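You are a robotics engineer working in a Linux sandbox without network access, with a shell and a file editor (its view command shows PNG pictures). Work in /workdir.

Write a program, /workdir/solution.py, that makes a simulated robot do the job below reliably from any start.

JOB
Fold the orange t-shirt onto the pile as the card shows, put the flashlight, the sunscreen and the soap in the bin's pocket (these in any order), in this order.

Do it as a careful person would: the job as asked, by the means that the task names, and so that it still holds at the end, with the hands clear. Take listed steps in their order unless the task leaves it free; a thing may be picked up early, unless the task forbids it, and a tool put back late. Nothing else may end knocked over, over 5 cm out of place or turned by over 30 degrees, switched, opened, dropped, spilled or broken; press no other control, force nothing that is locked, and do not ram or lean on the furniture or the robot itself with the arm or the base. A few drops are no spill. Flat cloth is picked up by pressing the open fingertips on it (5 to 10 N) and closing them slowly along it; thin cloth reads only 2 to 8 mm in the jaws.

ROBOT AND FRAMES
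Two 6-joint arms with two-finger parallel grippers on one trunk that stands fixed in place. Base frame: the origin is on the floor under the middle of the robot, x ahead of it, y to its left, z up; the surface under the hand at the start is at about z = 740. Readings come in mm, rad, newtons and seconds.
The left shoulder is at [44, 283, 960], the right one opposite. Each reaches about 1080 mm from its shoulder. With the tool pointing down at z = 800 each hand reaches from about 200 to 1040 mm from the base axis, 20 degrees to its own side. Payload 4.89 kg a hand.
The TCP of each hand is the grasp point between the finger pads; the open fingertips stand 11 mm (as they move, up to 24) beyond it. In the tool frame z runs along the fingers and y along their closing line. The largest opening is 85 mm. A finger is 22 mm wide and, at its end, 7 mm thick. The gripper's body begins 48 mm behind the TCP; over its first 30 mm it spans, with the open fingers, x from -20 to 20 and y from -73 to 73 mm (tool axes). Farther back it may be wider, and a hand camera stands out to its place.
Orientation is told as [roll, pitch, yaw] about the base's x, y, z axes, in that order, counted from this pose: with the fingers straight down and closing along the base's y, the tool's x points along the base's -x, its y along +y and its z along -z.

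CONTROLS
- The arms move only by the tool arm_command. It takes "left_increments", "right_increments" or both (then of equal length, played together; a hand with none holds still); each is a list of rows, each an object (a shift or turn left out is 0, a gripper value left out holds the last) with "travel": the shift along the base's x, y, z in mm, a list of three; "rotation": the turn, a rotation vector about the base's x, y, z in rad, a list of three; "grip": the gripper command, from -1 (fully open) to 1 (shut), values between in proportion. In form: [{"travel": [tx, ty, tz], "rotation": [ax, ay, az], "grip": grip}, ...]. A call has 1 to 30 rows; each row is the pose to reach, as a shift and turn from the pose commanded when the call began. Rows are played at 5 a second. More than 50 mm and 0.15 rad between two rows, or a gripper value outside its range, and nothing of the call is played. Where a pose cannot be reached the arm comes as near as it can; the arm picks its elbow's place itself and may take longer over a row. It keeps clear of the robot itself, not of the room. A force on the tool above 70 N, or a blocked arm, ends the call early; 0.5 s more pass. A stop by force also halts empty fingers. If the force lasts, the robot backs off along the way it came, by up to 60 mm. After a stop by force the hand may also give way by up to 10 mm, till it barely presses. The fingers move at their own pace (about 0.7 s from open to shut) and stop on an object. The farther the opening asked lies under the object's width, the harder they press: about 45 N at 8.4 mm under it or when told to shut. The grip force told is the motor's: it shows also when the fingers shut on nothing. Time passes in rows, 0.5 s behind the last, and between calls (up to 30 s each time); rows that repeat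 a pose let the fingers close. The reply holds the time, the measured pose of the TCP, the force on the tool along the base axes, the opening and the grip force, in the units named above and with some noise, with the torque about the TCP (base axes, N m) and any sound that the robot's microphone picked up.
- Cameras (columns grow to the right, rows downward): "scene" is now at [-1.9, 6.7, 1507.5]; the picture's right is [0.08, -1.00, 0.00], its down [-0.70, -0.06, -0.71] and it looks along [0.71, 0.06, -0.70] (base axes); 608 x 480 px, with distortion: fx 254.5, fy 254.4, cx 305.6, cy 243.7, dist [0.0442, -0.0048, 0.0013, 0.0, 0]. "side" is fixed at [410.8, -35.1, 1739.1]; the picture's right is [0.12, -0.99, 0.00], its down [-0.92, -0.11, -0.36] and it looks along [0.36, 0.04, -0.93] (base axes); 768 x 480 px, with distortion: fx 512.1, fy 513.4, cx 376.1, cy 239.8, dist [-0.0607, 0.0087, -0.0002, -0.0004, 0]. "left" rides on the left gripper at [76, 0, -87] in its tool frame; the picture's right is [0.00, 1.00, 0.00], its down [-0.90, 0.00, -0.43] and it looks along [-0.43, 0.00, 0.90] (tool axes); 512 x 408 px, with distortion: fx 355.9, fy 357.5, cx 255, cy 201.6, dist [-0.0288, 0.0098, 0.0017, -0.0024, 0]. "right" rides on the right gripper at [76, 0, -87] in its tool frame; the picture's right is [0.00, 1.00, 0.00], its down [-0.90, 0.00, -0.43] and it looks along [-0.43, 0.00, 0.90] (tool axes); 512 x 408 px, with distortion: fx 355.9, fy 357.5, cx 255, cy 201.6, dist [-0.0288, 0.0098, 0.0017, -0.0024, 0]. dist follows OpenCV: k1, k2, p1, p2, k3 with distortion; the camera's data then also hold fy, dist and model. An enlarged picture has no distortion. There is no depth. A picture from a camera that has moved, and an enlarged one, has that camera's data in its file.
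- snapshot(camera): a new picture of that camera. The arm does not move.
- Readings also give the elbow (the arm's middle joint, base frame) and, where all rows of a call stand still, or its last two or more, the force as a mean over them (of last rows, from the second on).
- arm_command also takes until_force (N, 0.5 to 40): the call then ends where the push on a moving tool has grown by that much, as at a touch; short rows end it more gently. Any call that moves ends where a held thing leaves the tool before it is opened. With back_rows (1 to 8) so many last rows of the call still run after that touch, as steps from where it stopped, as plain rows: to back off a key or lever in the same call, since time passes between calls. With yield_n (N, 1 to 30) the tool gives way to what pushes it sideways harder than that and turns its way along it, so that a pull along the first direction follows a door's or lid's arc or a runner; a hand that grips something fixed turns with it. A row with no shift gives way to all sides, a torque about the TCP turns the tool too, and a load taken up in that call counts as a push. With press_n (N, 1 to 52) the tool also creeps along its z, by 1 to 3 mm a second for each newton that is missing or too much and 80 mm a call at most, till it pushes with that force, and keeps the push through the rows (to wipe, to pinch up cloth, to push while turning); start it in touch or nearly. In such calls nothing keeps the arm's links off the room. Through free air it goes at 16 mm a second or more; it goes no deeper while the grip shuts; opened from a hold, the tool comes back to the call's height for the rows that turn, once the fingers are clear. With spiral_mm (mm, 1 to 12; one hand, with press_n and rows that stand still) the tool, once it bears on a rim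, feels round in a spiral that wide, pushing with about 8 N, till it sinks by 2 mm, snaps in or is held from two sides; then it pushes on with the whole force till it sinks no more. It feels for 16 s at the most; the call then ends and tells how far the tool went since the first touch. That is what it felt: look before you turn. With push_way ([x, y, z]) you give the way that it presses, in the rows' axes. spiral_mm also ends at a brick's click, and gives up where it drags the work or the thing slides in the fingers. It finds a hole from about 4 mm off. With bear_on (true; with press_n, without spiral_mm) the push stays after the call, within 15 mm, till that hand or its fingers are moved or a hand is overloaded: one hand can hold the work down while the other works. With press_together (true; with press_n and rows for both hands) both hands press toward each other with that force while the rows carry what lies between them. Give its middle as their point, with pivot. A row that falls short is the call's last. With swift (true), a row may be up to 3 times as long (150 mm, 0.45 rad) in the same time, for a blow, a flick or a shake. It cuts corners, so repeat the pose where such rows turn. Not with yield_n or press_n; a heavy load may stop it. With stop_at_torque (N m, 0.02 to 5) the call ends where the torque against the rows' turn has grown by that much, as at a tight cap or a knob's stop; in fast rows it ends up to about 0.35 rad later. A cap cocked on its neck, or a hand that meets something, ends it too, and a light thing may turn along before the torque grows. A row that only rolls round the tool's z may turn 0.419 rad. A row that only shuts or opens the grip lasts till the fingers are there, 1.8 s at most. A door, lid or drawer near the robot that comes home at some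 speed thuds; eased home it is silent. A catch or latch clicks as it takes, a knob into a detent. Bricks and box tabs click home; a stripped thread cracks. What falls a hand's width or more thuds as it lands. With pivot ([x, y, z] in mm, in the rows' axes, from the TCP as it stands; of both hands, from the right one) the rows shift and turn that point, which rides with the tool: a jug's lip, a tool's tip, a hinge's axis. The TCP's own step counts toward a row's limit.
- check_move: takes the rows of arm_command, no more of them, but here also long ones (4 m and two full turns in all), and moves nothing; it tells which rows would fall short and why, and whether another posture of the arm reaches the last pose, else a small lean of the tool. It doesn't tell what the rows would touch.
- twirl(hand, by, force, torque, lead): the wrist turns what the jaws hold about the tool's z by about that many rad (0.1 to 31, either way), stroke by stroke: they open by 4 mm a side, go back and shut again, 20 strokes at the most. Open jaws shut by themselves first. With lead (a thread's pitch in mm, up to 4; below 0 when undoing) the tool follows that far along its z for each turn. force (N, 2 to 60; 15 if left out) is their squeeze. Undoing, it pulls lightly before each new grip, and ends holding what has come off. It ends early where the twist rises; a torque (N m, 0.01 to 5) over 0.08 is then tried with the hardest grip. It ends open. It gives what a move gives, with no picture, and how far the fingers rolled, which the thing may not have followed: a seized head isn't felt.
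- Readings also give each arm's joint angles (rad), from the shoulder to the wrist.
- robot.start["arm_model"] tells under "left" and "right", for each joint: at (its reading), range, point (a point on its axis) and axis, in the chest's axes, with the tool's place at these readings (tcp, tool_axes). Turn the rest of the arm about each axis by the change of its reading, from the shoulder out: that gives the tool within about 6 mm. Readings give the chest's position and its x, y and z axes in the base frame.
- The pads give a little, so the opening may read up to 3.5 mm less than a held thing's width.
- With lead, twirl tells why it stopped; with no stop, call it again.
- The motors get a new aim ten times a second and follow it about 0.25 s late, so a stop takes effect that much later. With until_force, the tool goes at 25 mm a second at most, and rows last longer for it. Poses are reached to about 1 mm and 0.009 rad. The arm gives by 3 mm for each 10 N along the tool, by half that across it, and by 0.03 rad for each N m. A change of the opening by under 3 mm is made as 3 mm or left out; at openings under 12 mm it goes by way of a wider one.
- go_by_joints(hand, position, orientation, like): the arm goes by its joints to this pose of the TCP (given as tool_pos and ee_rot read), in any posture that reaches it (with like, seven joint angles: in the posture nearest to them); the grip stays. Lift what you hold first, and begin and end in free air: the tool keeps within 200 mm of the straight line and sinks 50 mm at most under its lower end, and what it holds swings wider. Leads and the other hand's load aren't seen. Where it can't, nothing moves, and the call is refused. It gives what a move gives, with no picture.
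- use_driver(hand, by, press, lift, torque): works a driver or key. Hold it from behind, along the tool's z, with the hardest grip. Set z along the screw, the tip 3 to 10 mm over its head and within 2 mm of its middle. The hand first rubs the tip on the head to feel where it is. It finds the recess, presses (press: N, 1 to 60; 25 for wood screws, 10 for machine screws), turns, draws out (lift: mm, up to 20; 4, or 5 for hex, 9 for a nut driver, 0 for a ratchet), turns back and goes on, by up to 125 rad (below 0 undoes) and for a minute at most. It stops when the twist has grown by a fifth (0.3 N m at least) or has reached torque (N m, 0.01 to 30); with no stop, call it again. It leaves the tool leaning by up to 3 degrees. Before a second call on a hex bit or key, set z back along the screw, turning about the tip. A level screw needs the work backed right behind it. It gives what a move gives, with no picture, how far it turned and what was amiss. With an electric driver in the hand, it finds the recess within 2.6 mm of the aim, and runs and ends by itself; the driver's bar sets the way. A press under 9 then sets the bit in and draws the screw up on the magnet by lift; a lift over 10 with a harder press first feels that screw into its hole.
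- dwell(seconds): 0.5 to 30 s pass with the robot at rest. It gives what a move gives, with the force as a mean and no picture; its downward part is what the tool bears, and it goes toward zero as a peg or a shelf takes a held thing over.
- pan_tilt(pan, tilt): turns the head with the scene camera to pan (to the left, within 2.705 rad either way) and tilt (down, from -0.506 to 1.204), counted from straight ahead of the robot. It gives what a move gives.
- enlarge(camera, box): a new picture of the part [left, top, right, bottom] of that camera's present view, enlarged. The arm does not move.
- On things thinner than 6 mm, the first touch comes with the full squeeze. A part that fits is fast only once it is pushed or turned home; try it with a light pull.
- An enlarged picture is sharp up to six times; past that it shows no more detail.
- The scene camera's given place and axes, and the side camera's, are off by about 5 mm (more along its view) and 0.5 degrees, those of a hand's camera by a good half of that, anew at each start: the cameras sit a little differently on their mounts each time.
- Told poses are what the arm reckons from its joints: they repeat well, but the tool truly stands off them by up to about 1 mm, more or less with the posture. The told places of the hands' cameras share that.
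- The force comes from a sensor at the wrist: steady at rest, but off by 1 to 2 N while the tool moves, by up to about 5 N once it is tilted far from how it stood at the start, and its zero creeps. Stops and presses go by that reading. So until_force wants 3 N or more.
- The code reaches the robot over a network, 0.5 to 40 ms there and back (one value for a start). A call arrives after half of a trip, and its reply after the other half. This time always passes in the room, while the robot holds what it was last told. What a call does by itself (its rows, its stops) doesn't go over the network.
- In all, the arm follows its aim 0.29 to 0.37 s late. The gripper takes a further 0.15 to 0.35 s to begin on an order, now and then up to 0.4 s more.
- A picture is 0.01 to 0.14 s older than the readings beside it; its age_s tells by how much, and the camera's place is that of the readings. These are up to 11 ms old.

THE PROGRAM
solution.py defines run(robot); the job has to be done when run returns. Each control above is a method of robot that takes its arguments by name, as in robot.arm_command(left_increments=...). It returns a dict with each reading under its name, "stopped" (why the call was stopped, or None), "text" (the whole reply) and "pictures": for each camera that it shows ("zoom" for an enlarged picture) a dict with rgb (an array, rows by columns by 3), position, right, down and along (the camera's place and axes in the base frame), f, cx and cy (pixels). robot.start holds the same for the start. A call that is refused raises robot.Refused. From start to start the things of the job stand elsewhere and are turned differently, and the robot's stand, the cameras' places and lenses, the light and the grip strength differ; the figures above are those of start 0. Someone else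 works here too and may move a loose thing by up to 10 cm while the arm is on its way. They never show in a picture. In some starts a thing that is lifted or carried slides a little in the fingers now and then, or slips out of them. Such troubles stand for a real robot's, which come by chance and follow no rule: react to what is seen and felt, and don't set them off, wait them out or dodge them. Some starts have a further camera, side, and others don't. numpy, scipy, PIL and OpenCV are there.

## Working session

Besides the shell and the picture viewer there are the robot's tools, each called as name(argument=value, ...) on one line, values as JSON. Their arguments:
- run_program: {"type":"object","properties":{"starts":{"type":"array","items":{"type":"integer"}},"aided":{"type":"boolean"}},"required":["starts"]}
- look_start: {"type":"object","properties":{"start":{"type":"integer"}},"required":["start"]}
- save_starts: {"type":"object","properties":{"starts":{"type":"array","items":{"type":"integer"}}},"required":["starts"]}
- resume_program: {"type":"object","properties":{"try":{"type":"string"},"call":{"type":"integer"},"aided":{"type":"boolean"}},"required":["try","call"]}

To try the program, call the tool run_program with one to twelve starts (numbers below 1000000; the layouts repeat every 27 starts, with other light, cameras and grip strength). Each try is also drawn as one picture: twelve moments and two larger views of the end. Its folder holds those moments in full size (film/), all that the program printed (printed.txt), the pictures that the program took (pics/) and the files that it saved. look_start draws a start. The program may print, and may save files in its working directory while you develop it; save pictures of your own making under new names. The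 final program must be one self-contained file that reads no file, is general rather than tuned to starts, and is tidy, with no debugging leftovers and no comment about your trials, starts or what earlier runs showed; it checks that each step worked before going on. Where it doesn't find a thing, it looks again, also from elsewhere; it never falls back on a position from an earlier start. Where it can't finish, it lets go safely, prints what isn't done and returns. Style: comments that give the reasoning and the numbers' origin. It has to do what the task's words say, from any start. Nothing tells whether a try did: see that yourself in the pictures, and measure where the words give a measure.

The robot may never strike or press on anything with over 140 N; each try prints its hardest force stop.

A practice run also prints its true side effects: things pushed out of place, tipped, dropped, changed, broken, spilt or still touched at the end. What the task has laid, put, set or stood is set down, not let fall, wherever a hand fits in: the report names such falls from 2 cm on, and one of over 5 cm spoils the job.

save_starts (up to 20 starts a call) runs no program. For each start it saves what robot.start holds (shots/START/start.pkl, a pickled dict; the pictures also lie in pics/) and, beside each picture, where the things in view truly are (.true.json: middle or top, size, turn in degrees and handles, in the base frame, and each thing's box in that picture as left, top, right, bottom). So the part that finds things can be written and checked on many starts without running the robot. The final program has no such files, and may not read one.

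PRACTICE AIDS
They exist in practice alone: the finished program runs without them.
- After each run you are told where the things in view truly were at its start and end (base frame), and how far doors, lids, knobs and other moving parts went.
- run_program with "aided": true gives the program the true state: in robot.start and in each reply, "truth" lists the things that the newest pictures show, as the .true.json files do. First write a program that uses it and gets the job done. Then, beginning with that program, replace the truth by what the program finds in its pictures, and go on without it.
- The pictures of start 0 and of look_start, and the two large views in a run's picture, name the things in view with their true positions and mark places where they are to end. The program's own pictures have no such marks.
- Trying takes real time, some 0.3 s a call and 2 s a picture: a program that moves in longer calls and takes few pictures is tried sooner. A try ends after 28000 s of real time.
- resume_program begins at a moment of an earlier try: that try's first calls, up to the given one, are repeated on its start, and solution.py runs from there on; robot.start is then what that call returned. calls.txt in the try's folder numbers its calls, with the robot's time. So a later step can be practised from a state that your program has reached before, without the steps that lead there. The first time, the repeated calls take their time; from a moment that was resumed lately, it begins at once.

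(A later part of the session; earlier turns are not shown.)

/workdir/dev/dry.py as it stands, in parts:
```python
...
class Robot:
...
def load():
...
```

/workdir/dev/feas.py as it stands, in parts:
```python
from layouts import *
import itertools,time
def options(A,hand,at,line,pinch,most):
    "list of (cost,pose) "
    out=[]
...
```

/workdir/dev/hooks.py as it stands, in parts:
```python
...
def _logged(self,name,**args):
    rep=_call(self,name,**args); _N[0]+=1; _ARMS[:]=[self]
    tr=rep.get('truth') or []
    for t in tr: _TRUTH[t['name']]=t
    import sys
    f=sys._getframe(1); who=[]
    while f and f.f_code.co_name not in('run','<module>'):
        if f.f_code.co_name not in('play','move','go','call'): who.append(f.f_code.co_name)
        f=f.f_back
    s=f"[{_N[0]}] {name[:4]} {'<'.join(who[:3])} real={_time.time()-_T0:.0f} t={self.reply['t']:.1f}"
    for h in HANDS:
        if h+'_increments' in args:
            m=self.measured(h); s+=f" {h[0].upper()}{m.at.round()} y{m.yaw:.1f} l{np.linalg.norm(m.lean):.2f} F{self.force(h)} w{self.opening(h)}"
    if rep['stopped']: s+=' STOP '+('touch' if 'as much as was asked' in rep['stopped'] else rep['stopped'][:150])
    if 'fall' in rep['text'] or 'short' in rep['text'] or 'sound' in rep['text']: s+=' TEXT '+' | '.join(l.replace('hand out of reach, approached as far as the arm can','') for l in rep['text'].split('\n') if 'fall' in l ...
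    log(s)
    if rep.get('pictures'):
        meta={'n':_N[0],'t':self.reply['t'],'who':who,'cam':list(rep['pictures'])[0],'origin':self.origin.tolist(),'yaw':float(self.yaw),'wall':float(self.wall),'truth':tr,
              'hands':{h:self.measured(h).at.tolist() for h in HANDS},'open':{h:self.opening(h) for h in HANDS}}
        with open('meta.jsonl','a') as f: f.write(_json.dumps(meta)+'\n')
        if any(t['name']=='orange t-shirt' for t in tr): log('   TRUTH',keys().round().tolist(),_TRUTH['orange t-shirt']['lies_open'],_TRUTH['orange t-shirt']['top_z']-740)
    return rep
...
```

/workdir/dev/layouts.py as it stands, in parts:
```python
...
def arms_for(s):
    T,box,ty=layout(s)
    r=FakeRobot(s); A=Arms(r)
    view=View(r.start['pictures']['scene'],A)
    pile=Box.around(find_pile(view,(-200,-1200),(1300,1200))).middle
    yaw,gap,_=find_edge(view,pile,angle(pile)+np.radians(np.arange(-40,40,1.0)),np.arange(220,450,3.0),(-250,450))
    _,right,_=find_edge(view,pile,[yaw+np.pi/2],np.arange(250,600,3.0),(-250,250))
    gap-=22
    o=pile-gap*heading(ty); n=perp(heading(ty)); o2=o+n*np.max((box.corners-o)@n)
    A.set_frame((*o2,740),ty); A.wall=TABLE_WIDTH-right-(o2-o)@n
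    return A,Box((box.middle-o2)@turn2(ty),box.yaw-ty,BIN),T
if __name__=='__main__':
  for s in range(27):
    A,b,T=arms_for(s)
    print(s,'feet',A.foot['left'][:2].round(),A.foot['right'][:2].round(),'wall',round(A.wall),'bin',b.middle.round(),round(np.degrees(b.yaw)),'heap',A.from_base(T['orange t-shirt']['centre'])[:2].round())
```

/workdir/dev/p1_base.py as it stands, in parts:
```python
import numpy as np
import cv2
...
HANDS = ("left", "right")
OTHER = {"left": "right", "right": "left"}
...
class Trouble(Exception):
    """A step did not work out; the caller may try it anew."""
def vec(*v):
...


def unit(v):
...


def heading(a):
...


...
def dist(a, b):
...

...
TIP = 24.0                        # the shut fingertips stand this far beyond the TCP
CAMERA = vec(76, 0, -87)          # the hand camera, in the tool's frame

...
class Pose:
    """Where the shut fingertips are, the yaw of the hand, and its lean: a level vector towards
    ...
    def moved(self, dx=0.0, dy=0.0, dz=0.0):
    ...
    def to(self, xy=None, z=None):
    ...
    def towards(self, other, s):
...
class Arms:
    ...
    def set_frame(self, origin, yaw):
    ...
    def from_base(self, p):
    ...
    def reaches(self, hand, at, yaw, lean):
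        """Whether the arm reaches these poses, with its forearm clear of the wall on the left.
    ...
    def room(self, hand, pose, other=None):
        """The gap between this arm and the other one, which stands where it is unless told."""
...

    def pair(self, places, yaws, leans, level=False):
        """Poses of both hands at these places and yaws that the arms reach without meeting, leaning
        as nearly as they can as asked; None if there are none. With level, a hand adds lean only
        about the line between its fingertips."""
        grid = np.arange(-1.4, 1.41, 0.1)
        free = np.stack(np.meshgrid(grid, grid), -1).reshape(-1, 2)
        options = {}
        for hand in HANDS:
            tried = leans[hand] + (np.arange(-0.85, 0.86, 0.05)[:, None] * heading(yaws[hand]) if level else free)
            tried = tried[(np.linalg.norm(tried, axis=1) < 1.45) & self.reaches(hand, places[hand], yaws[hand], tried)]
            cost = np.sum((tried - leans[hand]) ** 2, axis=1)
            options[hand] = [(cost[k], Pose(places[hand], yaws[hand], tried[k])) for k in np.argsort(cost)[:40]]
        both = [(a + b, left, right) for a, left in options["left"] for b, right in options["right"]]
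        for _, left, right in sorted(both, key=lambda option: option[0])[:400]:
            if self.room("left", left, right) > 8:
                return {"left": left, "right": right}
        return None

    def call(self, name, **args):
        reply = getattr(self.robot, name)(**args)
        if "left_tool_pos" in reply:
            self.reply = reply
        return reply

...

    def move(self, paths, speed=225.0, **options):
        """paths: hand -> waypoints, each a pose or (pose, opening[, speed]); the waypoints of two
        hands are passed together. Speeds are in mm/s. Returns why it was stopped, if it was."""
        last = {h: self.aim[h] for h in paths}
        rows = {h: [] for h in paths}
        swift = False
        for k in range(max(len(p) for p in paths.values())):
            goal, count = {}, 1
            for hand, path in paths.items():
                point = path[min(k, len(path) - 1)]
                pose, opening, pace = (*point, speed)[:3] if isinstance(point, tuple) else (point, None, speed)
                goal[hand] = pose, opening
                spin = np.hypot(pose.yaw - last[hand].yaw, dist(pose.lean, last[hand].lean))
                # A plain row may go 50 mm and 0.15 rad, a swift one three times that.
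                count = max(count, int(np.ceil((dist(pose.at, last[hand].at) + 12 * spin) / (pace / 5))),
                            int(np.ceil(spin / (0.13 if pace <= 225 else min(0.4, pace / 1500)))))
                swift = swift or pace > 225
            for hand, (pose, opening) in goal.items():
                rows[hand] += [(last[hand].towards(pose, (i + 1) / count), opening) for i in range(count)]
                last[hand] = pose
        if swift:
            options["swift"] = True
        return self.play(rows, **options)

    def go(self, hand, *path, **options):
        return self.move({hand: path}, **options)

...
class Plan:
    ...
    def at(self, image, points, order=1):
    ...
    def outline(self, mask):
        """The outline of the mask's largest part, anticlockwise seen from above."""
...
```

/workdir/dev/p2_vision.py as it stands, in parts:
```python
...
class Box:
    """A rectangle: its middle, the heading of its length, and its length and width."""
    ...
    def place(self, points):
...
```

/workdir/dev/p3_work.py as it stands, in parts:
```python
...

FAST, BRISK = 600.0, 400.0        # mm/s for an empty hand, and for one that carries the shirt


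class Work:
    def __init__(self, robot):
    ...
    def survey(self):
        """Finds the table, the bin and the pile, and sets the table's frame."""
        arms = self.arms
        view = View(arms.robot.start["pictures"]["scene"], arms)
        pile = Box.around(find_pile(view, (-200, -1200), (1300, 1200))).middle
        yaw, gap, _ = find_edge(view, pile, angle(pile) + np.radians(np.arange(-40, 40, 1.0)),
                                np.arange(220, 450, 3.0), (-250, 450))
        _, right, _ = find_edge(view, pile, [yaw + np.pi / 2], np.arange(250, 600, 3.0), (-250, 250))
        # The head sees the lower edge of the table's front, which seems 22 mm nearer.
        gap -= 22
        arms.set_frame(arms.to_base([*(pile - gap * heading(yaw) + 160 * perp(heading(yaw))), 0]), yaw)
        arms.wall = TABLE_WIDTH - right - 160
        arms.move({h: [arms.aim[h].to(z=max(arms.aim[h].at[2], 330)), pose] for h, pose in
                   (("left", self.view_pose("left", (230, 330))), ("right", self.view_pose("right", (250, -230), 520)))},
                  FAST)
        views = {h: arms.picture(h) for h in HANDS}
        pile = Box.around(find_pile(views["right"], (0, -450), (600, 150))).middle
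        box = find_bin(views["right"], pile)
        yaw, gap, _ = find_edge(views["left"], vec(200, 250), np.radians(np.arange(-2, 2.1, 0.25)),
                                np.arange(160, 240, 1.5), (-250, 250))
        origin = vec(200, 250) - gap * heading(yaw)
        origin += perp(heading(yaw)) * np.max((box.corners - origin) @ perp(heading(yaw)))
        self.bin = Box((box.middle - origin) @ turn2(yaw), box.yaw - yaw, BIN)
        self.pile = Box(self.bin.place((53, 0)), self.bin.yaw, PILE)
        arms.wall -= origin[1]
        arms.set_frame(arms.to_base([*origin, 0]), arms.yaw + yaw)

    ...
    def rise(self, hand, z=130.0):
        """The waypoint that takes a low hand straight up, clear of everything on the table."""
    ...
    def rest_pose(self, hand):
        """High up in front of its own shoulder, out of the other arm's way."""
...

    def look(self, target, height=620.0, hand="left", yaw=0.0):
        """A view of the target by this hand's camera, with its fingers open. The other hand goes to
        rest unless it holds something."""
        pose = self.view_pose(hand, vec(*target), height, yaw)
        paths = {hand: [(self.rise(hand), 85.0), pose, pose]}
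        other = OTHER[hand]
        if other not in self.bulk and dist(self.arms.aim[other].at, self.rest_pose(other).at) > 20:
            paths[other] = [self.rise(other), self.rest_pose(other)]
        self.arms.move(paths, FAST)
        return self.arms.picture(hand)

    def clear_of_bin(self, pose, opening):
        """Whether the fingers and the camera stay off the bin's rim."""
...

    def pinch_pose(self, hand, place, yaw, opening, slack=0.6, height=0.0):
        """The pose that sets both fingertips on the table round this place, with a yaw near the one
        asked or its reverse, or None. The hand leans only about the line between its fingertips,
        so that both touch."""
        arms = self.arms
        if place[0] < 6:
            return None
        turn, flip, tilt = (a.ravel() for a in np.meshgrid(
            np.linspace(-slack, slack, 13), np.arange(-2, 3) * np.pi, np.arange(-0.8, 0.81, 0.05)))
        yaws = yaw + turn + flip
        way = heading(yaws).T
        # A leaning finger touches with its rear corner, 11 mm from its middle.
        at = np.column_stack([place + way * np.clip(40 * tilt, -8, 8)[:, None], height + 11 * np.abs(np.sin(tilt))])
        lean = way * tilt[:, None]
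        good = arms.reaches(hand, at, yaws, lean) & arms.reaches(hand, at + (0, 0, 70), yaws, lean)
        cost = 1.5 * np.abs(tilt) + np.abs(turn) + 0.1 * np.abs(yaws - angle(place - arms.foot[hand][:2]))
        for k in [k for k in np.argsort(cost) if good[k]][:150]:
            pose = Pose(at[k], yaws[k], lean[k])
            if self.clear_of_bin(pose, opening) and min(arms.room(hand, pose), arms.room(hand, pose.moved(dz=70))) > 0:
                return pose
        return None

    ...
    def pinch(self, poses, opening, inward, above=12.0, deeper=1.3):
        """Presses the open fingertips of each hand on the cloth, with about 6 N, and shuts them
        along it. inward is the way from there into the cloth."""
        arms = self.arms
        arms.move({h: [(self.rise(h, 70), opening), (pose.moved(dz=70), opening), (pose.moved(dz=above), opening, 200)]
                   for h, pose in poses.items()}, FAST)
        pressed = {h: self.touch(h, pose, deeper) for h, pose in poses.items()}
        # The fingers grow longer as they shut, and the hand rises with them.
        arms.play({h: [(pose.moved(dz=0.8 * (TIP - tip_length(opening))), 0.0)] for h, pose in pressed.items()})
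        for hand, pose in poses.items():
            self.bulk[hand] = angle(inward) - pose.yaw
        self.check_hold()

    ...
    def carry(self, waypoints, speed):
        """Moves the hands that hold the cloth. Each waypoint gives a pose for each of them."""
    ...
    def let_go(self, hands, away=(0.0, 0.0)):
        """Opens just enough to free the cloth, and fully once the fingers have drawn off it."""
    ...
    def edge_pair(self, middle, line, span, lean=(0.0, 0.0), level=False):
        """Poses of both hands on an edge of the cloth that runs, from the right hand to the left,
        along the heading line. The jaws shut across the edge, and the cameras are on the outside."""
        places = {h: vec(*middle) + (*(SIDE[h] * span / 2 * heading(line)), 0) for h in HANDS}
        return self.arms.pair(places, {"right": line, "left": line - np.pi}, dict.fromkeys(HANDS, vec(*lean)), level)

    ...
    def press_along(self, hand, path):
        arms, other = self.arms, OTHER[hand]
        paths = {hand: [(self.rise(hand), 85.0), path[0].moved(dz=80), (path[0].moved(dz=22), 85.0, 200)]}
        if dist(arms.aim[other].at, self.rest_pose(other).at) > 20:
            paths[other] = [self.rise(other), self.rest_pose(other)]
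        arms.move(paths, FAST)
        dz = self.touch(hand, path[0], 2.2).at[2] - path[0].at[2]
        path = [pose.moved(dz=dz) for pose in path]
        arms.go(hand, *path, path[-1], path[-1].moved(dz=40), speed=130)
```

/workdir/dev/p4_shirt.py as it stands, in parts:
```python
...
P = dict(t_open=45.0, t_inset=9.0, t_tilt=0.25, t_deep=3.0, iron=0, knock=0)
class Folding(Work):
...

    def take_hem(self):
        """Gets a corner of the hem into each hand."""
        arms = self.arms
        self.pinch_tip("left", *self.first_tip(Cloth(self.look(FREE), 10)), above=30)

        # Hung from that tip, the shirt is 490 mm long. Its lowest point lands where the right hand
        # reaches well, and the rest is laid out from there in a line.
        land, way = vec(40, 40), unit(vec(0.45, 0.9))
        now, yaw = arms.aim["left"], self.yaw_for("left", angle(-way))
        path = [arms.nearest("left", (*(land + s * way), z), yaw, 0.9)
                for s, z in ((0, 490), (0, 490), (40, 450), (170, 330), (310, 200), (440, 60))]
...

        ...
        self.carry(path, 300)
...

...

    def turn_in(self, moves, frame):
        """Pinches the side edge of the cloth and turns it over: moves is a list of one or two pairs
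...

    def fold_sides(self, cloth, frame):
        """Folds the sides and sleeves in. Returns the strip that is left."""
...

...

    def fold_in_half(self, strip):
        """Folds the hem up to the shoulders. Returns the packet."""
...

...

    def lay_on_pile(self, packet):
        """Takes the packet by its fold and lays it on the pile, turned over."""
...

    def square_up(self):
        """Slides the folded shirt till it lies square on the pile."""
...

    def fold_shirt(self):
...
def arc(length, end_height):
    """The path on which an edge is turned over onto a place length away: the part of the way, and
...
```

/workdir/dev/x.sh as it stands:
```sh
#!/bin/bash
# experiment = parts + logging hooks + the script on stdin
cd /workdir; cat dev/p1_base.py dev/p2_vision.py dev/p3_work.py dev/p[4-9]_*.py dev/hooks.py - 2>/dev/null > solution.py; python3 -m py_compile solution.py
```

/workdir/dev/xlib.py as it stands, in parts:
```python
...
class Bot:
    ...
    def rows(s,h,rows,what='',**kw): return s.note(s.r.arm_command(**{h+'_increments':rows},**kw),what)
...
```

```bash
cd /workdir/dev; cat > mock.py <<'EOF'
"whole program on a kinematic robot with scripted shapes"
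import sys,traceback,time
from dry import *
import layouts
def mock(s,verbose=False):
    ns=load(); g=type('G',(),ns); Box=ns['Box']; vec=ns['vec']; heading=ns['heading']
    A0,b,T=layouts.arms_for(s)
    r=Robot(s,None); w=ns['Folding'](r) if 'Job' not in ns else ns['Job'](r); A=w.arms
    A.set_frame(A0.origin,A0.yaw); A.wall=A0.wall; w.bin=Box(b.middle,b.yaw,ns['BIN']); w.pile=Box(w.bin.place((53,0)),b.yaw,ns['PILE'])
    half=[(0,153),(257,152),(243,195),(333,245),(396,128),(441,49),(428,0)]; shirt=np.array(half+[(v,-u) for v,u in half[-2::-1]],float)
    strip=np.array([(0,91),(413,91),(441,49),(428,0),(441,-49),(413,-91),(0,-91)],float)
    st={'n':{}}
    def shape():
        f=sys._getframe(2); who=f.f_code.co_name; k=st['n'][who]=st['n'].get(who,-1)+1
        if who=='take_hem':
            c=A.from_base(T['orange t-shirt']['centre'])[:2]
            return [c+np.array([(-90,-70),(100,-80),(20,120),(-100,30)]),np.array([(95,60),(200,150),(240,430),(100,250)]),np.array([(250,40),(360,520),(200,400),(60,230)])][k%3]
        if who=='lay_out': return Box((-90,210),0,(0,0)).place(shirt)
        if who=='spread': return Box((25,235),0.08,(0,0)).place(shirt)
        if who=='fold_sides': return Box((25,235),0.08,(0,0)).place(strip)
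        if who=='fold_in_half': return Box((15,st['slide'][1]),0,(0,0)).place(strip) if k%2==0 else Box(st['top']-(115,0),0,(230,188)).corners
        if who=='lay_on_pile': return Box(st['slide'],st['yaw'],(230,188)).corners
        if who=='square_up': return Box(w.pile.middle+(10,8)*np.array(k==0),w.pile.yaw+0.08*(k==0),(230,188)).corners
    def init(c,view,z=3.):
        c.plan=ns['Plan'](view,(-160,-460),(600,720),z); m=np.zeros(c.plan.seen.shape,np.uint8)
        cv2.fillPoly(m,[((shape()-c.plan.low)/2)[:,::-1].round().astype(np.int32)],1); c.mask=m>0; c.area=m.sum()*4; c.print_shows=False; c.whole=True
        c.points=c.plan.xy[c.mask]; c.outline=c.plan.outline(c.mask)
    ns['Cloth'].__init__=init
    sl=ns['Work'].slide
    def slide(self,a,b,facing,turn=0.,*k): st['slide']=b; st['yaw']=facing+turn; return sl(self,a,b,facing,turn,*k)
    ns['Work'].slide=slide
    def ce(v,f): st['top']=f.place((232,-10)); return (232,-10)
    ns['Folding'].collar_end=staticmethod(ce); ns['find_pile']=lambda *a:w.pile.corners
    play=ns['Arms'].play; bad=[]
    def checked(self,rows,**o):
        who=[f.name for f in traceback.extract_stack()[:-1] if f.name not in('move','go','carry','mock','<module>')][-2:]
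        for i in range(len(next(iter(rows.values())))):
            p={h:rows[h][i][0] if h in rows else self.aim[h] for h in ns['HANDS']}
            rm=self.room('left',p['left'],p['right'])
            if rm<-5: bad.append(('room',*who,round(rm,-1)))
            for h in rows:
                self.STRETCH=815
                if not self.reaches(h,p[h].at,p[h].yaw,p[h].lean): bad.append(('reach',*who,h))
                self.STRETCH=803
        return play(self,rows,**o)
    ns['Arms'].play=checked
    t=time.time()
    try: w.fold_shirt(); res='ok'
    except Exception as e: res=' '.join(f.name for f in traceback.extract_tb(e.__traceback__)[1:])+': '+repr(e)
    L=open('log.txt').read()
    print(s,res,'t=%.0f'%r.st['t'],'cpu %.1f'%(time.time()-t),'turn_in calls',L.count('carry<turn_in'),sorted(set(bad)))
    if verbose: print(L)
if __name__=='__main__':
    for s in (map(int,sys.argv[1].split(',')) if len(sys.argv)>1 else range(27)): mock(s,len(sys.argv)>2)
EOF
echo | ./x.sh; python3 mock.py 2>&1 | cut -c1-260
```

```text
0 ok t=131 cpu 1.0 turn_in calls 4 []
1 ok t=118 cpu 1.4 turn_in calls 2 []
2 ok t=131 cpu 1.0 turn_in calls 4 []
3 ok t=133 cpu 1.0 turn_in calls 4 []
4 ok t=118 cpu 1.4 turn_in calls 2 []
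5 ok t=119 cpu 1.4 turn_in calls 2 []
6 ok t=121 cpu 1.6 turn_in calls 2 [('room', 'turn_in', 'pinch', np.float64(-20.0)), ('room', 'turn_in', 'pinch', np.float64(-10.0))]
7 ok t=123 cpu 0.9 turn_in calls 3 []
8 ok t=131 cpu 1.0 turn_in calls 4 []
9 ok t=123 cpu 0.9 turn_in calls 3 [('reach', 'fold_in_half', 'let_go', 'left')]
10 fold_shirt spread take_hem pinch_tip: Trouble('the left hand cannot get at the shirt') t=2 cpu 0.1 turn_in calls 0 []
11 ok t=123 cpu 1.0 turn_in calls 3 []
12 ok t=131 cpu 1.0 turn_in calls 4 []
13 ok t=122 cpu 0.9 turn_in calls 3 []
14 ok t=128 cpu 1.1 turn_in calls 3 [('room', 'turn_in', 'pinch', np.float64(-30.0)), ('room', 'turn_in', 'pinch', np.float64(-10.0))]
15 ok t=122 cpu 1.0 turn_in calls 3 []
16 ok t=132 cpu 1.1 turn_in calls 4 []
17 ok t=123 cpu 1.0 turn_in calls 3 []
18 ok t=122 cpu 1.0 turn_in calls 3 []
19 ok t=132 cpu 1.0 turn_in calls 4 []
20 ok t=132 cpu 1.1 turn_in calls 4 [('reach', 'fold_in_half', 'let_go', 'left')]
21 ok t=123 cpu 0.9 turn_in calls 3 []
22 ok t=131 cpu 1.0 turn_in calls 4 []
23 ok t=120 cpu 1.7 turn_in calls 2 []
24 ok t=131 cpu 0.9 turn_in calls 4 []
25 ok t=131 cpu 1.0 turn_in calls 4 []
26 ok t=122 cpu 0.9 turn_in calls 3 [('reach', 'spread', 'take_hem', 'left'), ('reach', 'take_hem', 'let_go', 'left')]
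```

```bash
cd /workdir/dev; python3 - <<'EOF'
s=open('p1_base.py').read()
old=s[s.index('    def move(self, paths'):s.index('    def go(self, hand')]
new='''    def rows(self, paths, speed):
        """The rows for these paths, and whether they have to be swift."""
        last = {h: self.aim[h] for h in paths}
        rows = {h: [] for h in paths}
        swift = False
        for k in range(max(len(p) for p in paths.values())):
            goal, count = {}, 1
            for hand, path in paths.items():
                point = path[min(k, len(path) - 1)]
                pose, opening, pace = (*point, speed)[:3] if isinstance(point, tuple) else (point, None, speed)
                goal[hand] = pose, opening
                spin = np.hypot(pose.yaw - last[hand].yaw, dist(pose.lean, last[hand].lean))
                # A plain row may go 50 mm and 0.15 rad, a swift one three times that.
                count = max(count, int(np.ceil((dist(pose.at, last[hand].at) + 12 * spin) / (pace / 5))),
                            int(np.ceil(spin / (0.13 if pace <= 225 else min(0.4, pace / 1500)))))
                swift = swift or pace > 225
            for hand, (pose, opening) in goal.items():
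                rows[hand] += [(last[hand].towards(pose, (i + 1) / count), opening) for i in range(count)]
                last[hand] = pose
        return rows, swift

    def move(self, paths, speed=225.0, **options):
        """paths: hand -> waypoints, each a pose or (pose, opening[, speed]); the waypoints of two
        hands are passed together. Speeds are in mm/s. Returns why it was stopped, if it was."""
        rows, swift = self.rows(paths, speed)
        return self.play(rows, **options, **({"swift": True} if swift else {}))

    def travel(self, paths):
        """Moves empty hands fast: together, or one after the other where the arms would meet."""
        def gap(stages):
            now, least = dict(self.aim), 0.0
            for stage in stages:
                for row in zip(*self.rows(stage, FAST)[0].values()):
                    now.update((hand, pose) for hand, (pose, _) in zip(stage, row))
                    least = min(least, self.room("left", now["left"], now["right"]))
            return least

        plans = [[paths]] + [[{h: paths[h]} for h in order if h in paths] for order in (HANDS, HANDS[::-1])]
        for stage in max(plans, key=gap):
            stopped = self.move(stage, FAST)
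            if stopped:
                raise Trouble("a move was stopped: %s" % stopped)

'''
s=s.replace(old,new).replace('''CAMERA = vec(76''','''FAST, BRISK = 600.0, 400.0        # mm/s for an empty hand, and for one that carries the shirt
CAMERA = vec(76''')
open('p1_base.py','w').write(s)
s=open('p3_work.py').read()
s=s.replace('''FAST, BRISK = 600.0, 400.0        # mm/s for an empty hand, and for one that carries the shirt


''','\n')
s=s.replace("self.arms.move(paths, FAST)","self.arms.travel(paths)").replace("        arms.move(paths, FAST)","        arms.travel(paths)")
s=s.replace('''        arms.move({h: [(self.rise(h, 70), opening), (pose.moved(dz=70), opening), (pose.moved(dz=above), opening, 200)]
                   for h, pose in poses.items()}, FAST)''','''        arms.travel({h: [(self.rise(h, 70), opening), (pose.moved(dz=70), opening), (pose.moved(dz=above), opening, 200)]
                     for h, pose in poses.items()})''')
open('p3_work.py','w').write(s)
s=open('p4_shirt.py').read()
old=s[s.index('    def turn_in('):s.index('    def fold_sides(')]
new='''    def plan_turn(self, moves, frame):
        """moves: hand -> the places from and to which it is to turn the side of the cloth. Returns
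        the poses of the pinch and of the way from there, or None if the hands cannot do that."""
        arms = self.arms
        poses = {h: self.pinch_pose(h, start, frame.yaw, 30.0, 0.3, alone=True) for h, (start, _) in moves.items()}
        if None in poses.values():
            return None
        yaws = {h: pose.yaw for h, pose in poses.items()}
        plan = [arms.poses({h: pose.at for h, pose in poses.items()}, yaws, {h: pose.lean for h, pose in poses.items()}, True)]
        for step in zip(*[arc(dist(*move), 11.0) for move in moves.values()]):
            if plan[-1]:
                places = {h: vec(*(poses[h].at[:2] + s * (end - start)), z) for (h, (start, end)), (s, z) in zip(moves.items(), step)}
                plan.append(arms.poses(places, yaws, {h: pose.lean for h, pose in plan[-1].items()}))
        return plan if plan[-1] and max(np.linalg.norm(pose.lean) for pose in plan[-1].values()) < 0.9 else None

    def turn_in(self, moves, frame):
        """Turns the side of the cloth over at one or two points, each given as the places from and
        to. Returns False, without moving, if the hands cannot do that."""
        for hands in ([("right", "left"), ("left", "right")] if len(moves) == 2 else [("left",), ("right",)]):
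            plan = self.plan_turn(dict(zip(hands, moves)), frame)
            if plan:
                inward = unit(moves[0][1] - moves[0][0])
                self.pinch(plan[0], 30.0, inward)
                self.carry(plan[1:], 150)
                if P["knock"]:
                    arms = self.arms
                    arms.move({h: [(arms.aim[h], 26.0), (arms.aim[h].moved(*(30 * inward), 0), 26.0, 100)] for h in hands})
                self.let_go(hands, 6 * inward)
                return True
        return False

'''
s=s.replace(old,new).replace("arms.pair(","arms.poses(")
open('p4_shirt.py','w').write(s)

s=open('p1_base.py').read()
old=s[s.index('    def pair(self'):s.index('    def call(self')]
new='''    def poses(self, places, yaws, leans, level=False):
        """Poses at these places and yaws, for one hand or both, that the arms reach without meeting,
        leaning as nearly as they can as asked; None if there are none. With level, a hand adds
        lean only about the line between its fingertips."""
        grid = np.arange(-1.4, 1.41, 0.1)
        free = np.stack(np.meshgrid(grid, grid), -1).reshape(-1, 2)
        options = []
        for hand, place in places.items():
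            tried = leans[hand] + (np.arange(-0.85, 0.86, 0.05)[:, None] * heading(yaws[hand]) if level else free)
            tried = tried[(np.linalg.norm(tried, axis=1) < (0.9 if level else 1.45))
                          & self.reaches(hand, place, yaws[hand], tried)]
            cost = np.sum((tried - leans[hand]) ** 2, axis=1)
            options.append([(cost[k], Pose(place, yaws[hand], tried[k])) for k in np.argsort(cost)[:40]])
        for choice in sorted(itertools.product(*options), key=lambda choice: sum(cost for cost, _ in choice))[:400]:
            poses = {hand: pose for hand, (_, pose) in zip(places, choice)}
            if len(poses) == 1 or self.room("left", poses["left"], poses["right"]) > 8:
                return poses
        return None

'''
s=s.replace(old,new).replace("import numpy as np","import itertools\n\nimport numpy as np",1)
open('p1_base.py','w').write(s)
s=open('p3_work.py').read()
s=s.replace("self.arms.pair(","self.arms.poses(")
s=s.replace("slack=0.6, height=0.0):","slack=0.6, height=0.0, alone=False):")
s=s.replace("if self.clear_of_bin(pose, opening) and min(arms.room(hand, pose), arms.room(hand, pose.moved(dz=70))) > 0:",
 "if self.clear_of_bin(pose, opening) and (alone or min(arms.room(hand, pose.moved(dz=dz)) for dz in (0, 70)) > 0):")
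s=s.replace('''        paths = {hand: [(self.rise(hand), 85.0), pose, pose]}
        other = OTHER[hand]
        if other not in self.bulk and dist(self.arms.aim[other].at, self.rest_pose(other).at) > 20:
            paths[other] = [self.rise(other), self.rest_pose(other)]
        self.arms.travel(paths)
''','''        self.travel({hand: [(self.rise(hand), 85.0), pose, pose]})
''')
s=s.replace('''        arms, other = self.arms, OTHER[hand]
        paths = {hand: [(self.rise(hand), 85.0), path[0].moved(dz=80), (path[0].moved(dz=22), 85.0, 200)]}
        if dist(arms.aim[other].at, self.rest_pose(other).at) > 20:
            paths[other] = [self.rise(other), self.rest_pose(other)]
        arms.travel(paths)
''','''        arms = self.arms
        self.travel({hand: [(self.rise(hand), 85.0), path[0].moved(dz=80), (path[0].moved(dz=22), 85.0, 200)]})
''')
s=s.replace("        arms.travel({h: [(self.rise(h, 70)","        self.travel({h: [(self.rise(h, 70)")
s=s.replace('''    def look(self, target''','''    def travel(self, paths):
        """Moves empty hands. One that has no path and holds nothing goes to rest meanwhile."""
        for hand in HANDS:
            if hand not in paths and hand not in self.bulk and dist(self.arms.aim[hand].at, self.rest_pose(hand).at) > 20:
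                paths[hand] = [self.rise(hand), self.rest_pose(hand)]
        self.arms.travel(paths)

    def look(self, target''').replace('''with its fingers open. The other hand goes to
        rest unless it holds something."""''','''with its fingers open."""''')
open('p3_work.py','w').write(s)
EOF
echo | ./x.sh; python3 mock.py 2>&1 | cut -c1-260
```

```text
0 ok t=129 cpu 1.3 turn_in calls 3 []
1 ok t=119 cpu 1.3 turn_in calls 2 []
2 ok t=128 cpu 1.3 turn_in calls 3 []
3 ok t=130 cpu 1.4 turn_in calls 3 []
4 ok t=119 cpu 1.4 turn_in calls 2 [('room', 'turn_in', 'let_go', np.float64(-10.0))]
5 ok t=121 cpu 1.4 turn_in calls 2 []
6 ok t=125 cpu 1.4 turn_in calls 2 [('room', 'turn_in', 'let_go', np.float64(-10.0))]
7 ok t=121 cpu 1.3 turn_in calls 2 []
8 ok t=129 cpu 1.3 turn_in calls 3 []
9 ok t=123 cpu 1.3 turn_in calls 3 [('reach', 'fold_in_half', 'let_go', 'left')]
10 fold_shirt spread take_hem pinch_tip: Trouble('the left hand cannot get at the shirt') t=2 cpu 0.1 turn_in calls 0 []
11 ok t=123 cpu 1.3 turn_in calls 3 []
12 ok t=127 cpu 1.3 turn_in calls 3 []
13 ok t=122 cpu 1.2 turn_in calls 3 []
14 ok t=129 cpu 1.3 turn_in calls 3 [('room', 'travel', 'travel', np.float64(-30.0))]
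15 ok t=122 cpu 1.3 turn_in calls 3 []
16 ok t=129 cpu 1.4 turn_in calls 3 []
17 ok t=123 cpu 1.3 turn_in calls 3 []
18 ok t=122 cpu 1.3 turn_in calls 3 []
19 ok t=129 cpu 1.4 turn_in calls 3 []
20 ok t=127 cpu 1.4 turn_in calls 3 [('reach', 'fold_in_half', 'let_go', 'left')]
21 ok t=123 cpu 1.3 turn_in calls 3 []
22 ok t=128 cpu 1.4 turn_in calls 3 []
23 ok t=124 cpu 1.5 turn_in calls 2 []
24 ok t=129 cpu 1.3 turn_in calls 3 [('room', 'travel', 'travel', np.float64(-20.0))]
25 ok t=128 cpu 1.4 turn_in calls 3 []
26 ok t=120 cpu 1.5 turn_in calls 2 [('reach', 'spread', 'take_hem', 'left'), ('reach', 'take_hem', 'let_go', 'left')]
```

```bash
cd /workdir/dev; sed -i 's/, height=0.0, alone=False):/, height=0.0):/; s/(alone or min(arms.room/(OTHER[hand] not in self.bulk\n                                                     or min(arms.room/' p3_work.py; sed -i 's/, 0.3, alone=True)/, 0.3)/' p4_shirt.py; sed -i "s/\]\[-2:\]/][-4:]/" mock.py; echo | ./x.sh; python3 mock.py 14,24 | cut -c1-300;  python3 mock.py 14 v | grep -A32 'body' | tail -30 | cut -c1-170
```

```text
14 ok t=129 cpu 1.3 turn_in calls 3 [('room', 'turn_in', 'pinch', 'travel', 'travel', np.float64(-30.0))]
24 ok t=129 cpu 1.4 turn_in calls 3 [('room', 'turn_in', 'pinch', 'travel', 'travel', np.float64(-20.0))]
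[34] arm_ checked<pinch<turn_in real=1 t=49.7 L[ 29. 376.   0.] y0.1 l0.00 F[0. 0. 0.] w4.0
[35] arm_ checked<carry<turn_in real=1 t=51.8 L[ 57. 280.  11.] y0.1 l0.00 F[0. 0. 0.] w4.0
[36] arm_ checked<let_go<turn_in real=1 t=52.9 L[ 59. 275.  56.] y0.1 l0.00 F[0. 0. 0.] w50.0
[37] arm_ checked<travel<travel real=1 t=54.6 L[317. 482.  12.] y0.1 l0.00 F[0. 0. 0.] w30.000000000000004
[38] arm_ checked<touch<pinch real=1 t=55.3 L[317. 482.   1.] y0.1 l0.00 F[0. 0. 0.] w30.000000000000004 STOP touch
[39] arm_ checked<pinch<turn_in real=1 t=56.0 L[317. 482.   0.] y0.1 l0.00 F[0. 0. 0.] w4.0
[40] arm_ checked<carry<turn_in real=1 t=59.7 L[347. 224.  11.] y0.1 l0.00 F[0. 0. 0.] w4.0
[41] arm_ checked<let_go<turn_in real=1 t=60.8 L[348. 218.  56.] y0.1 l0.00 F[0. 0. 0.] w50.0
[42] arm_ checked<travel<travel real=1 t=63.5 R[60. 97. 17.] y0.1 l0.50 F[0. 0. 0.] w30.000000000000004
[43] arm_ checked<travel<travel real=1 t=65.0 L[363.  33.  12.] y0.1 l0.05 F[0. 0. 0.] w30.000000000000004
[44] arm_ checked<touch<pinch real=1 t=65.7 R[60. 97.  6.] y0.1 l0.50 F[0. 0. 0.] w30.000000000000004 STOP touch
[45] arm_ checked<touch<pinch real=1 t=66.4 L[363.  33.   1.] y0.1 l0.05 F[0. 0. 0.] w30.000000000000004 STOP touch
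[46] arm_ checked<pinch<turn_in real=1 t=67.1 L[363.  33.   0.] y0.1 l0.05 F[0. 0. 0.] w4.0 R[60. 97.  6.] y0.1 l0.50 F[0. 0. 0.] w4.0
[47] arm_ checked<carry<turn_in real=1 t=70.8 L[340. 306.  11.] y0.1 l0.05 F[0. 0. 0.] w4.0 R[ 52. 195.  11.] y0.1 l0.75 F[0. 0. 0.] w4.0
[48] arm_ checked<let_go<turn_in real=1 t=71.9 L[339. 312.  56.] y0.1 l0.05 F[0. 0. 0.] w50.0 R[ 52. 201.  56.] y0.1 l0.75 F[0. 0. 0.] w50.0
[49] arm_ checked<travel<travel real=1 t=74.4 L[ 65. 253. 514.] y0.0 l0.06 F[0. 0. 0.] w85.0 R[   2. -700.  400.] y-0.0 l0.00 F[0. 0. 0.] w50.0
[50] snap picture<look<fold_sides real=1 t=74.4
  box [244.2 252.2] 0.078 [441.8 184.4]
[51] arm_ checked<travel<travel real=1 t=76.3 L[234. 251.   9.] y0.1 l0.00 F[0. 0. 0.] w85.0
[52] arm_ checked<touch<press_along real=1 t=77.0 L[234. 251.  -7.] y0.1 l0.00 F[0. 0. 0.] w85.0 STOP touch
[53] arm_ checked<press_along<slide real=1 t=79.5 L[229. 115.  31.] y0.0 l0.00 F[0. 0. 0.] w85.0
[54] arm_ checked<travel<travel real=1 t=81.2 L[ 55. 115. 514.] y0.0 l0.06 F[0. 0. 0.] w85.0
[55] snap picture<look<fold_in_half real=1 t=81.2
  box [236. 115.] 0.0 [440. 182.]
[56] arm_ checked<travel<travel real=1 t=83.7 L[ 30. 185.  12.] y-1.6 l0.00 F[0. 0. 0.] w32.0 R[30. 45. 12.] y1.6 l0.10 F[0. 0. 0.] w32.0
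[57] arm_ checked<touch<pinch real=1 t=84.4 L[ 30. 185.   1.] y-1.6 l0.00 F[0. 0. 0.] w32.0 STOP touch
[58] arm_ checked<touch<pinch real=1 t=85.1 R[30. 45.  1.] y1.6 l0.10 F[0. 0. 0.] w32.0 STOP touch
[59] arm_ checked<pinch<fold_in_half real=1 t=85.8 L[ 30. 185.  -0.] y-1.6 l0.00 F[0. 0. 0.] w4.0 R[30. 45. -0.] y1.6 l0.10 F[0. 0. 0.] w4.0
[60] arm_ checked<carry<fold_in_half real=1 t=88.9 L[ 24. 185. 165.] y-1.6 l0.32 F[0. 0. 0.] w4.0 R[ 24.  45. 165.] y1.6 l0.30 F[0. 0. 0.] w4.0
[61] snap picture<fold_in_half<fold_shirt real=1 t=88.9
```

```bash
cd /workdir/dev; sed -i "s/            if rm<-5: bad.append/            if rm<-5 and verbose: print(i,round(rm),[(p[h].at.round(),round(p[h].yaw,1),p[h].lean) for h in p])\n            if rm<-5: bad.append/" mock.py; python3 mock.py 14,24 v | grep -E '^[0-9]+ -' | cut -c1-200
```

```text
8 -27 [(array([348., 218.,  56.]), 0.1, array([0., 0.])), (array([60., 97., 75.]), 0.1, array([0.5, 0.1]))]
7 -19 [(array([348., 218.,  56.]), 0.1, array([0., 0.])), (array([60., 97., 73.]), 0.1, array([0.4, 0. ]))]
```

```bash
cd /workdir/dev; python3 - <<'EOF'
s=open('p1_base.py').read()
s=s.replace('''            if len(poses) == 1 or self.room("left", poses["left"], poses["right"]) > 8:''','''            # Hands that come down on the table need room on the way there too.
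            if len(poses) == 1 or all(self.room("left", poses["left"].moved(dz=a), poses["right"].moved(dz=b)) > 8
                                      for a, b in ((0, 0), (70, 0), (0, 70))[:3 if level else 1]):''')
open('p1_base.py','w').write(s)
EOF
echo | ./x.sh; python3 mock.py 2>&1 | cut -c1-220
```

```text
0 ok t=127 cpu 1.8 turn_in calls 3 []
1 ok t=119 cpu 1.6 turn_in calls 2 []
2 ok t=131 cpu 1.7 turn_in calls 4 []
3 ok t=133 cpu 1.8 turn_in calls 4 []
4 ok t=119 cpu 1.6 turn_in calls 2 []
5 ok t=119 cpu 1.6 turn_in calls 2 []
6 ok t=128 cpu 1.9 turn_in calls 3 []
7 ok t=123 cpu 1.6 turn_in calls 3 []
8 ok t=127 cpu 1.6 turn_in calls 3 []
9 ok t=123 cpu 1.5 turn_in calls 3 [('reach', 'fold_shirt', 'fold_in_half', 'let_go', 'left')]
10 fold_shirt spread take_hem pinch_tip: Trouble('the left hand cannot get at the shirt') t=2 cpu 0.1 turn_in calls 0 []
11 ok t=123 cpu 1.5 turn_in calls 3 []
12 ok t=131 cpu 1.8 turn_in calls 4 []
13 ok t=122 cpu 1.4 turn_in calls 3 []
14 ok t=131 cpu 1.5 turn_in calls 4 []
15 ok t=122 cpu 1.5 turn_in calls 3 []
16 ok t=128 cpu 1.9 turn_in calls 3 []
17 ok t=123 cpu 1.4 turn_in calls 3 []
18 ok t=122 cpu 1.4 turn_in calls 3 []
19 ok t=132 cpu 1.7 turn_in calls 4 []
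20 ok t=128 cpu 2.0 turn_in calls 3 [('reach', 'fold_shirt', 'fold_in_half', 'let_go', 'left')]
21 ok t=123 cpu 1.4 turn_in calls 3 []
22 ok t=127 cpu 1.6 turn_in calls 3 []
23 ok t=128 cpu 2.1 turn_in calls 3 []
24 ok t=127 cpu 1.6 turn_in calls 3 []
25 ok t=127 cpu 1.8 turn_in calls 3 []
26 ok t=122 cpu 1.7 turn_in calls 3 [('reach', 'fold_shirt', 'spread', 'take_hem', 'left'), ('reach', 'fold_shirt', 'spread', 'take_hem', 'let_go', 'left')]
```

```bash
cd /workdir; ls; ls dev; wc -l dev/p*.py dev/hooks.py; cat dev/x.sh
```

```text
__pycache__
dev
pics
runs
shots
solution.py
start0
view
cal.py
devutil.py
dry.py
e1.py
e2.py
e3.py
e4.py
e5.py
e6.py
e7.py
e8.py
feas.py
geo.py
hooks.py
layouts.py
lib7.py
mock.py
mont.py
old
p1_base.py
p2_vision.py
p3_work.py
p4_shirt.py
runs.py
sheet.py
t_fit.py
x.sh
xlib.py
zooms.py
  368 dev/p1_base.py
  174 dev/p2_vision.py
  189 dev/p3_work.py
  293 dev/p4_shirt.py
   69 dev/hooks.py
 1093 total
#!/bin/bash
# experiment = parts + logging hooks + the script on stdin
cd /workdir; cat dev/p1_base.py dev/p2_vision.py dev/p3_work.py dev/p[4-9]_*.py dev/hooks.py - 2>/dev/null > solution.py; python3 -m py_compile solution.py
```

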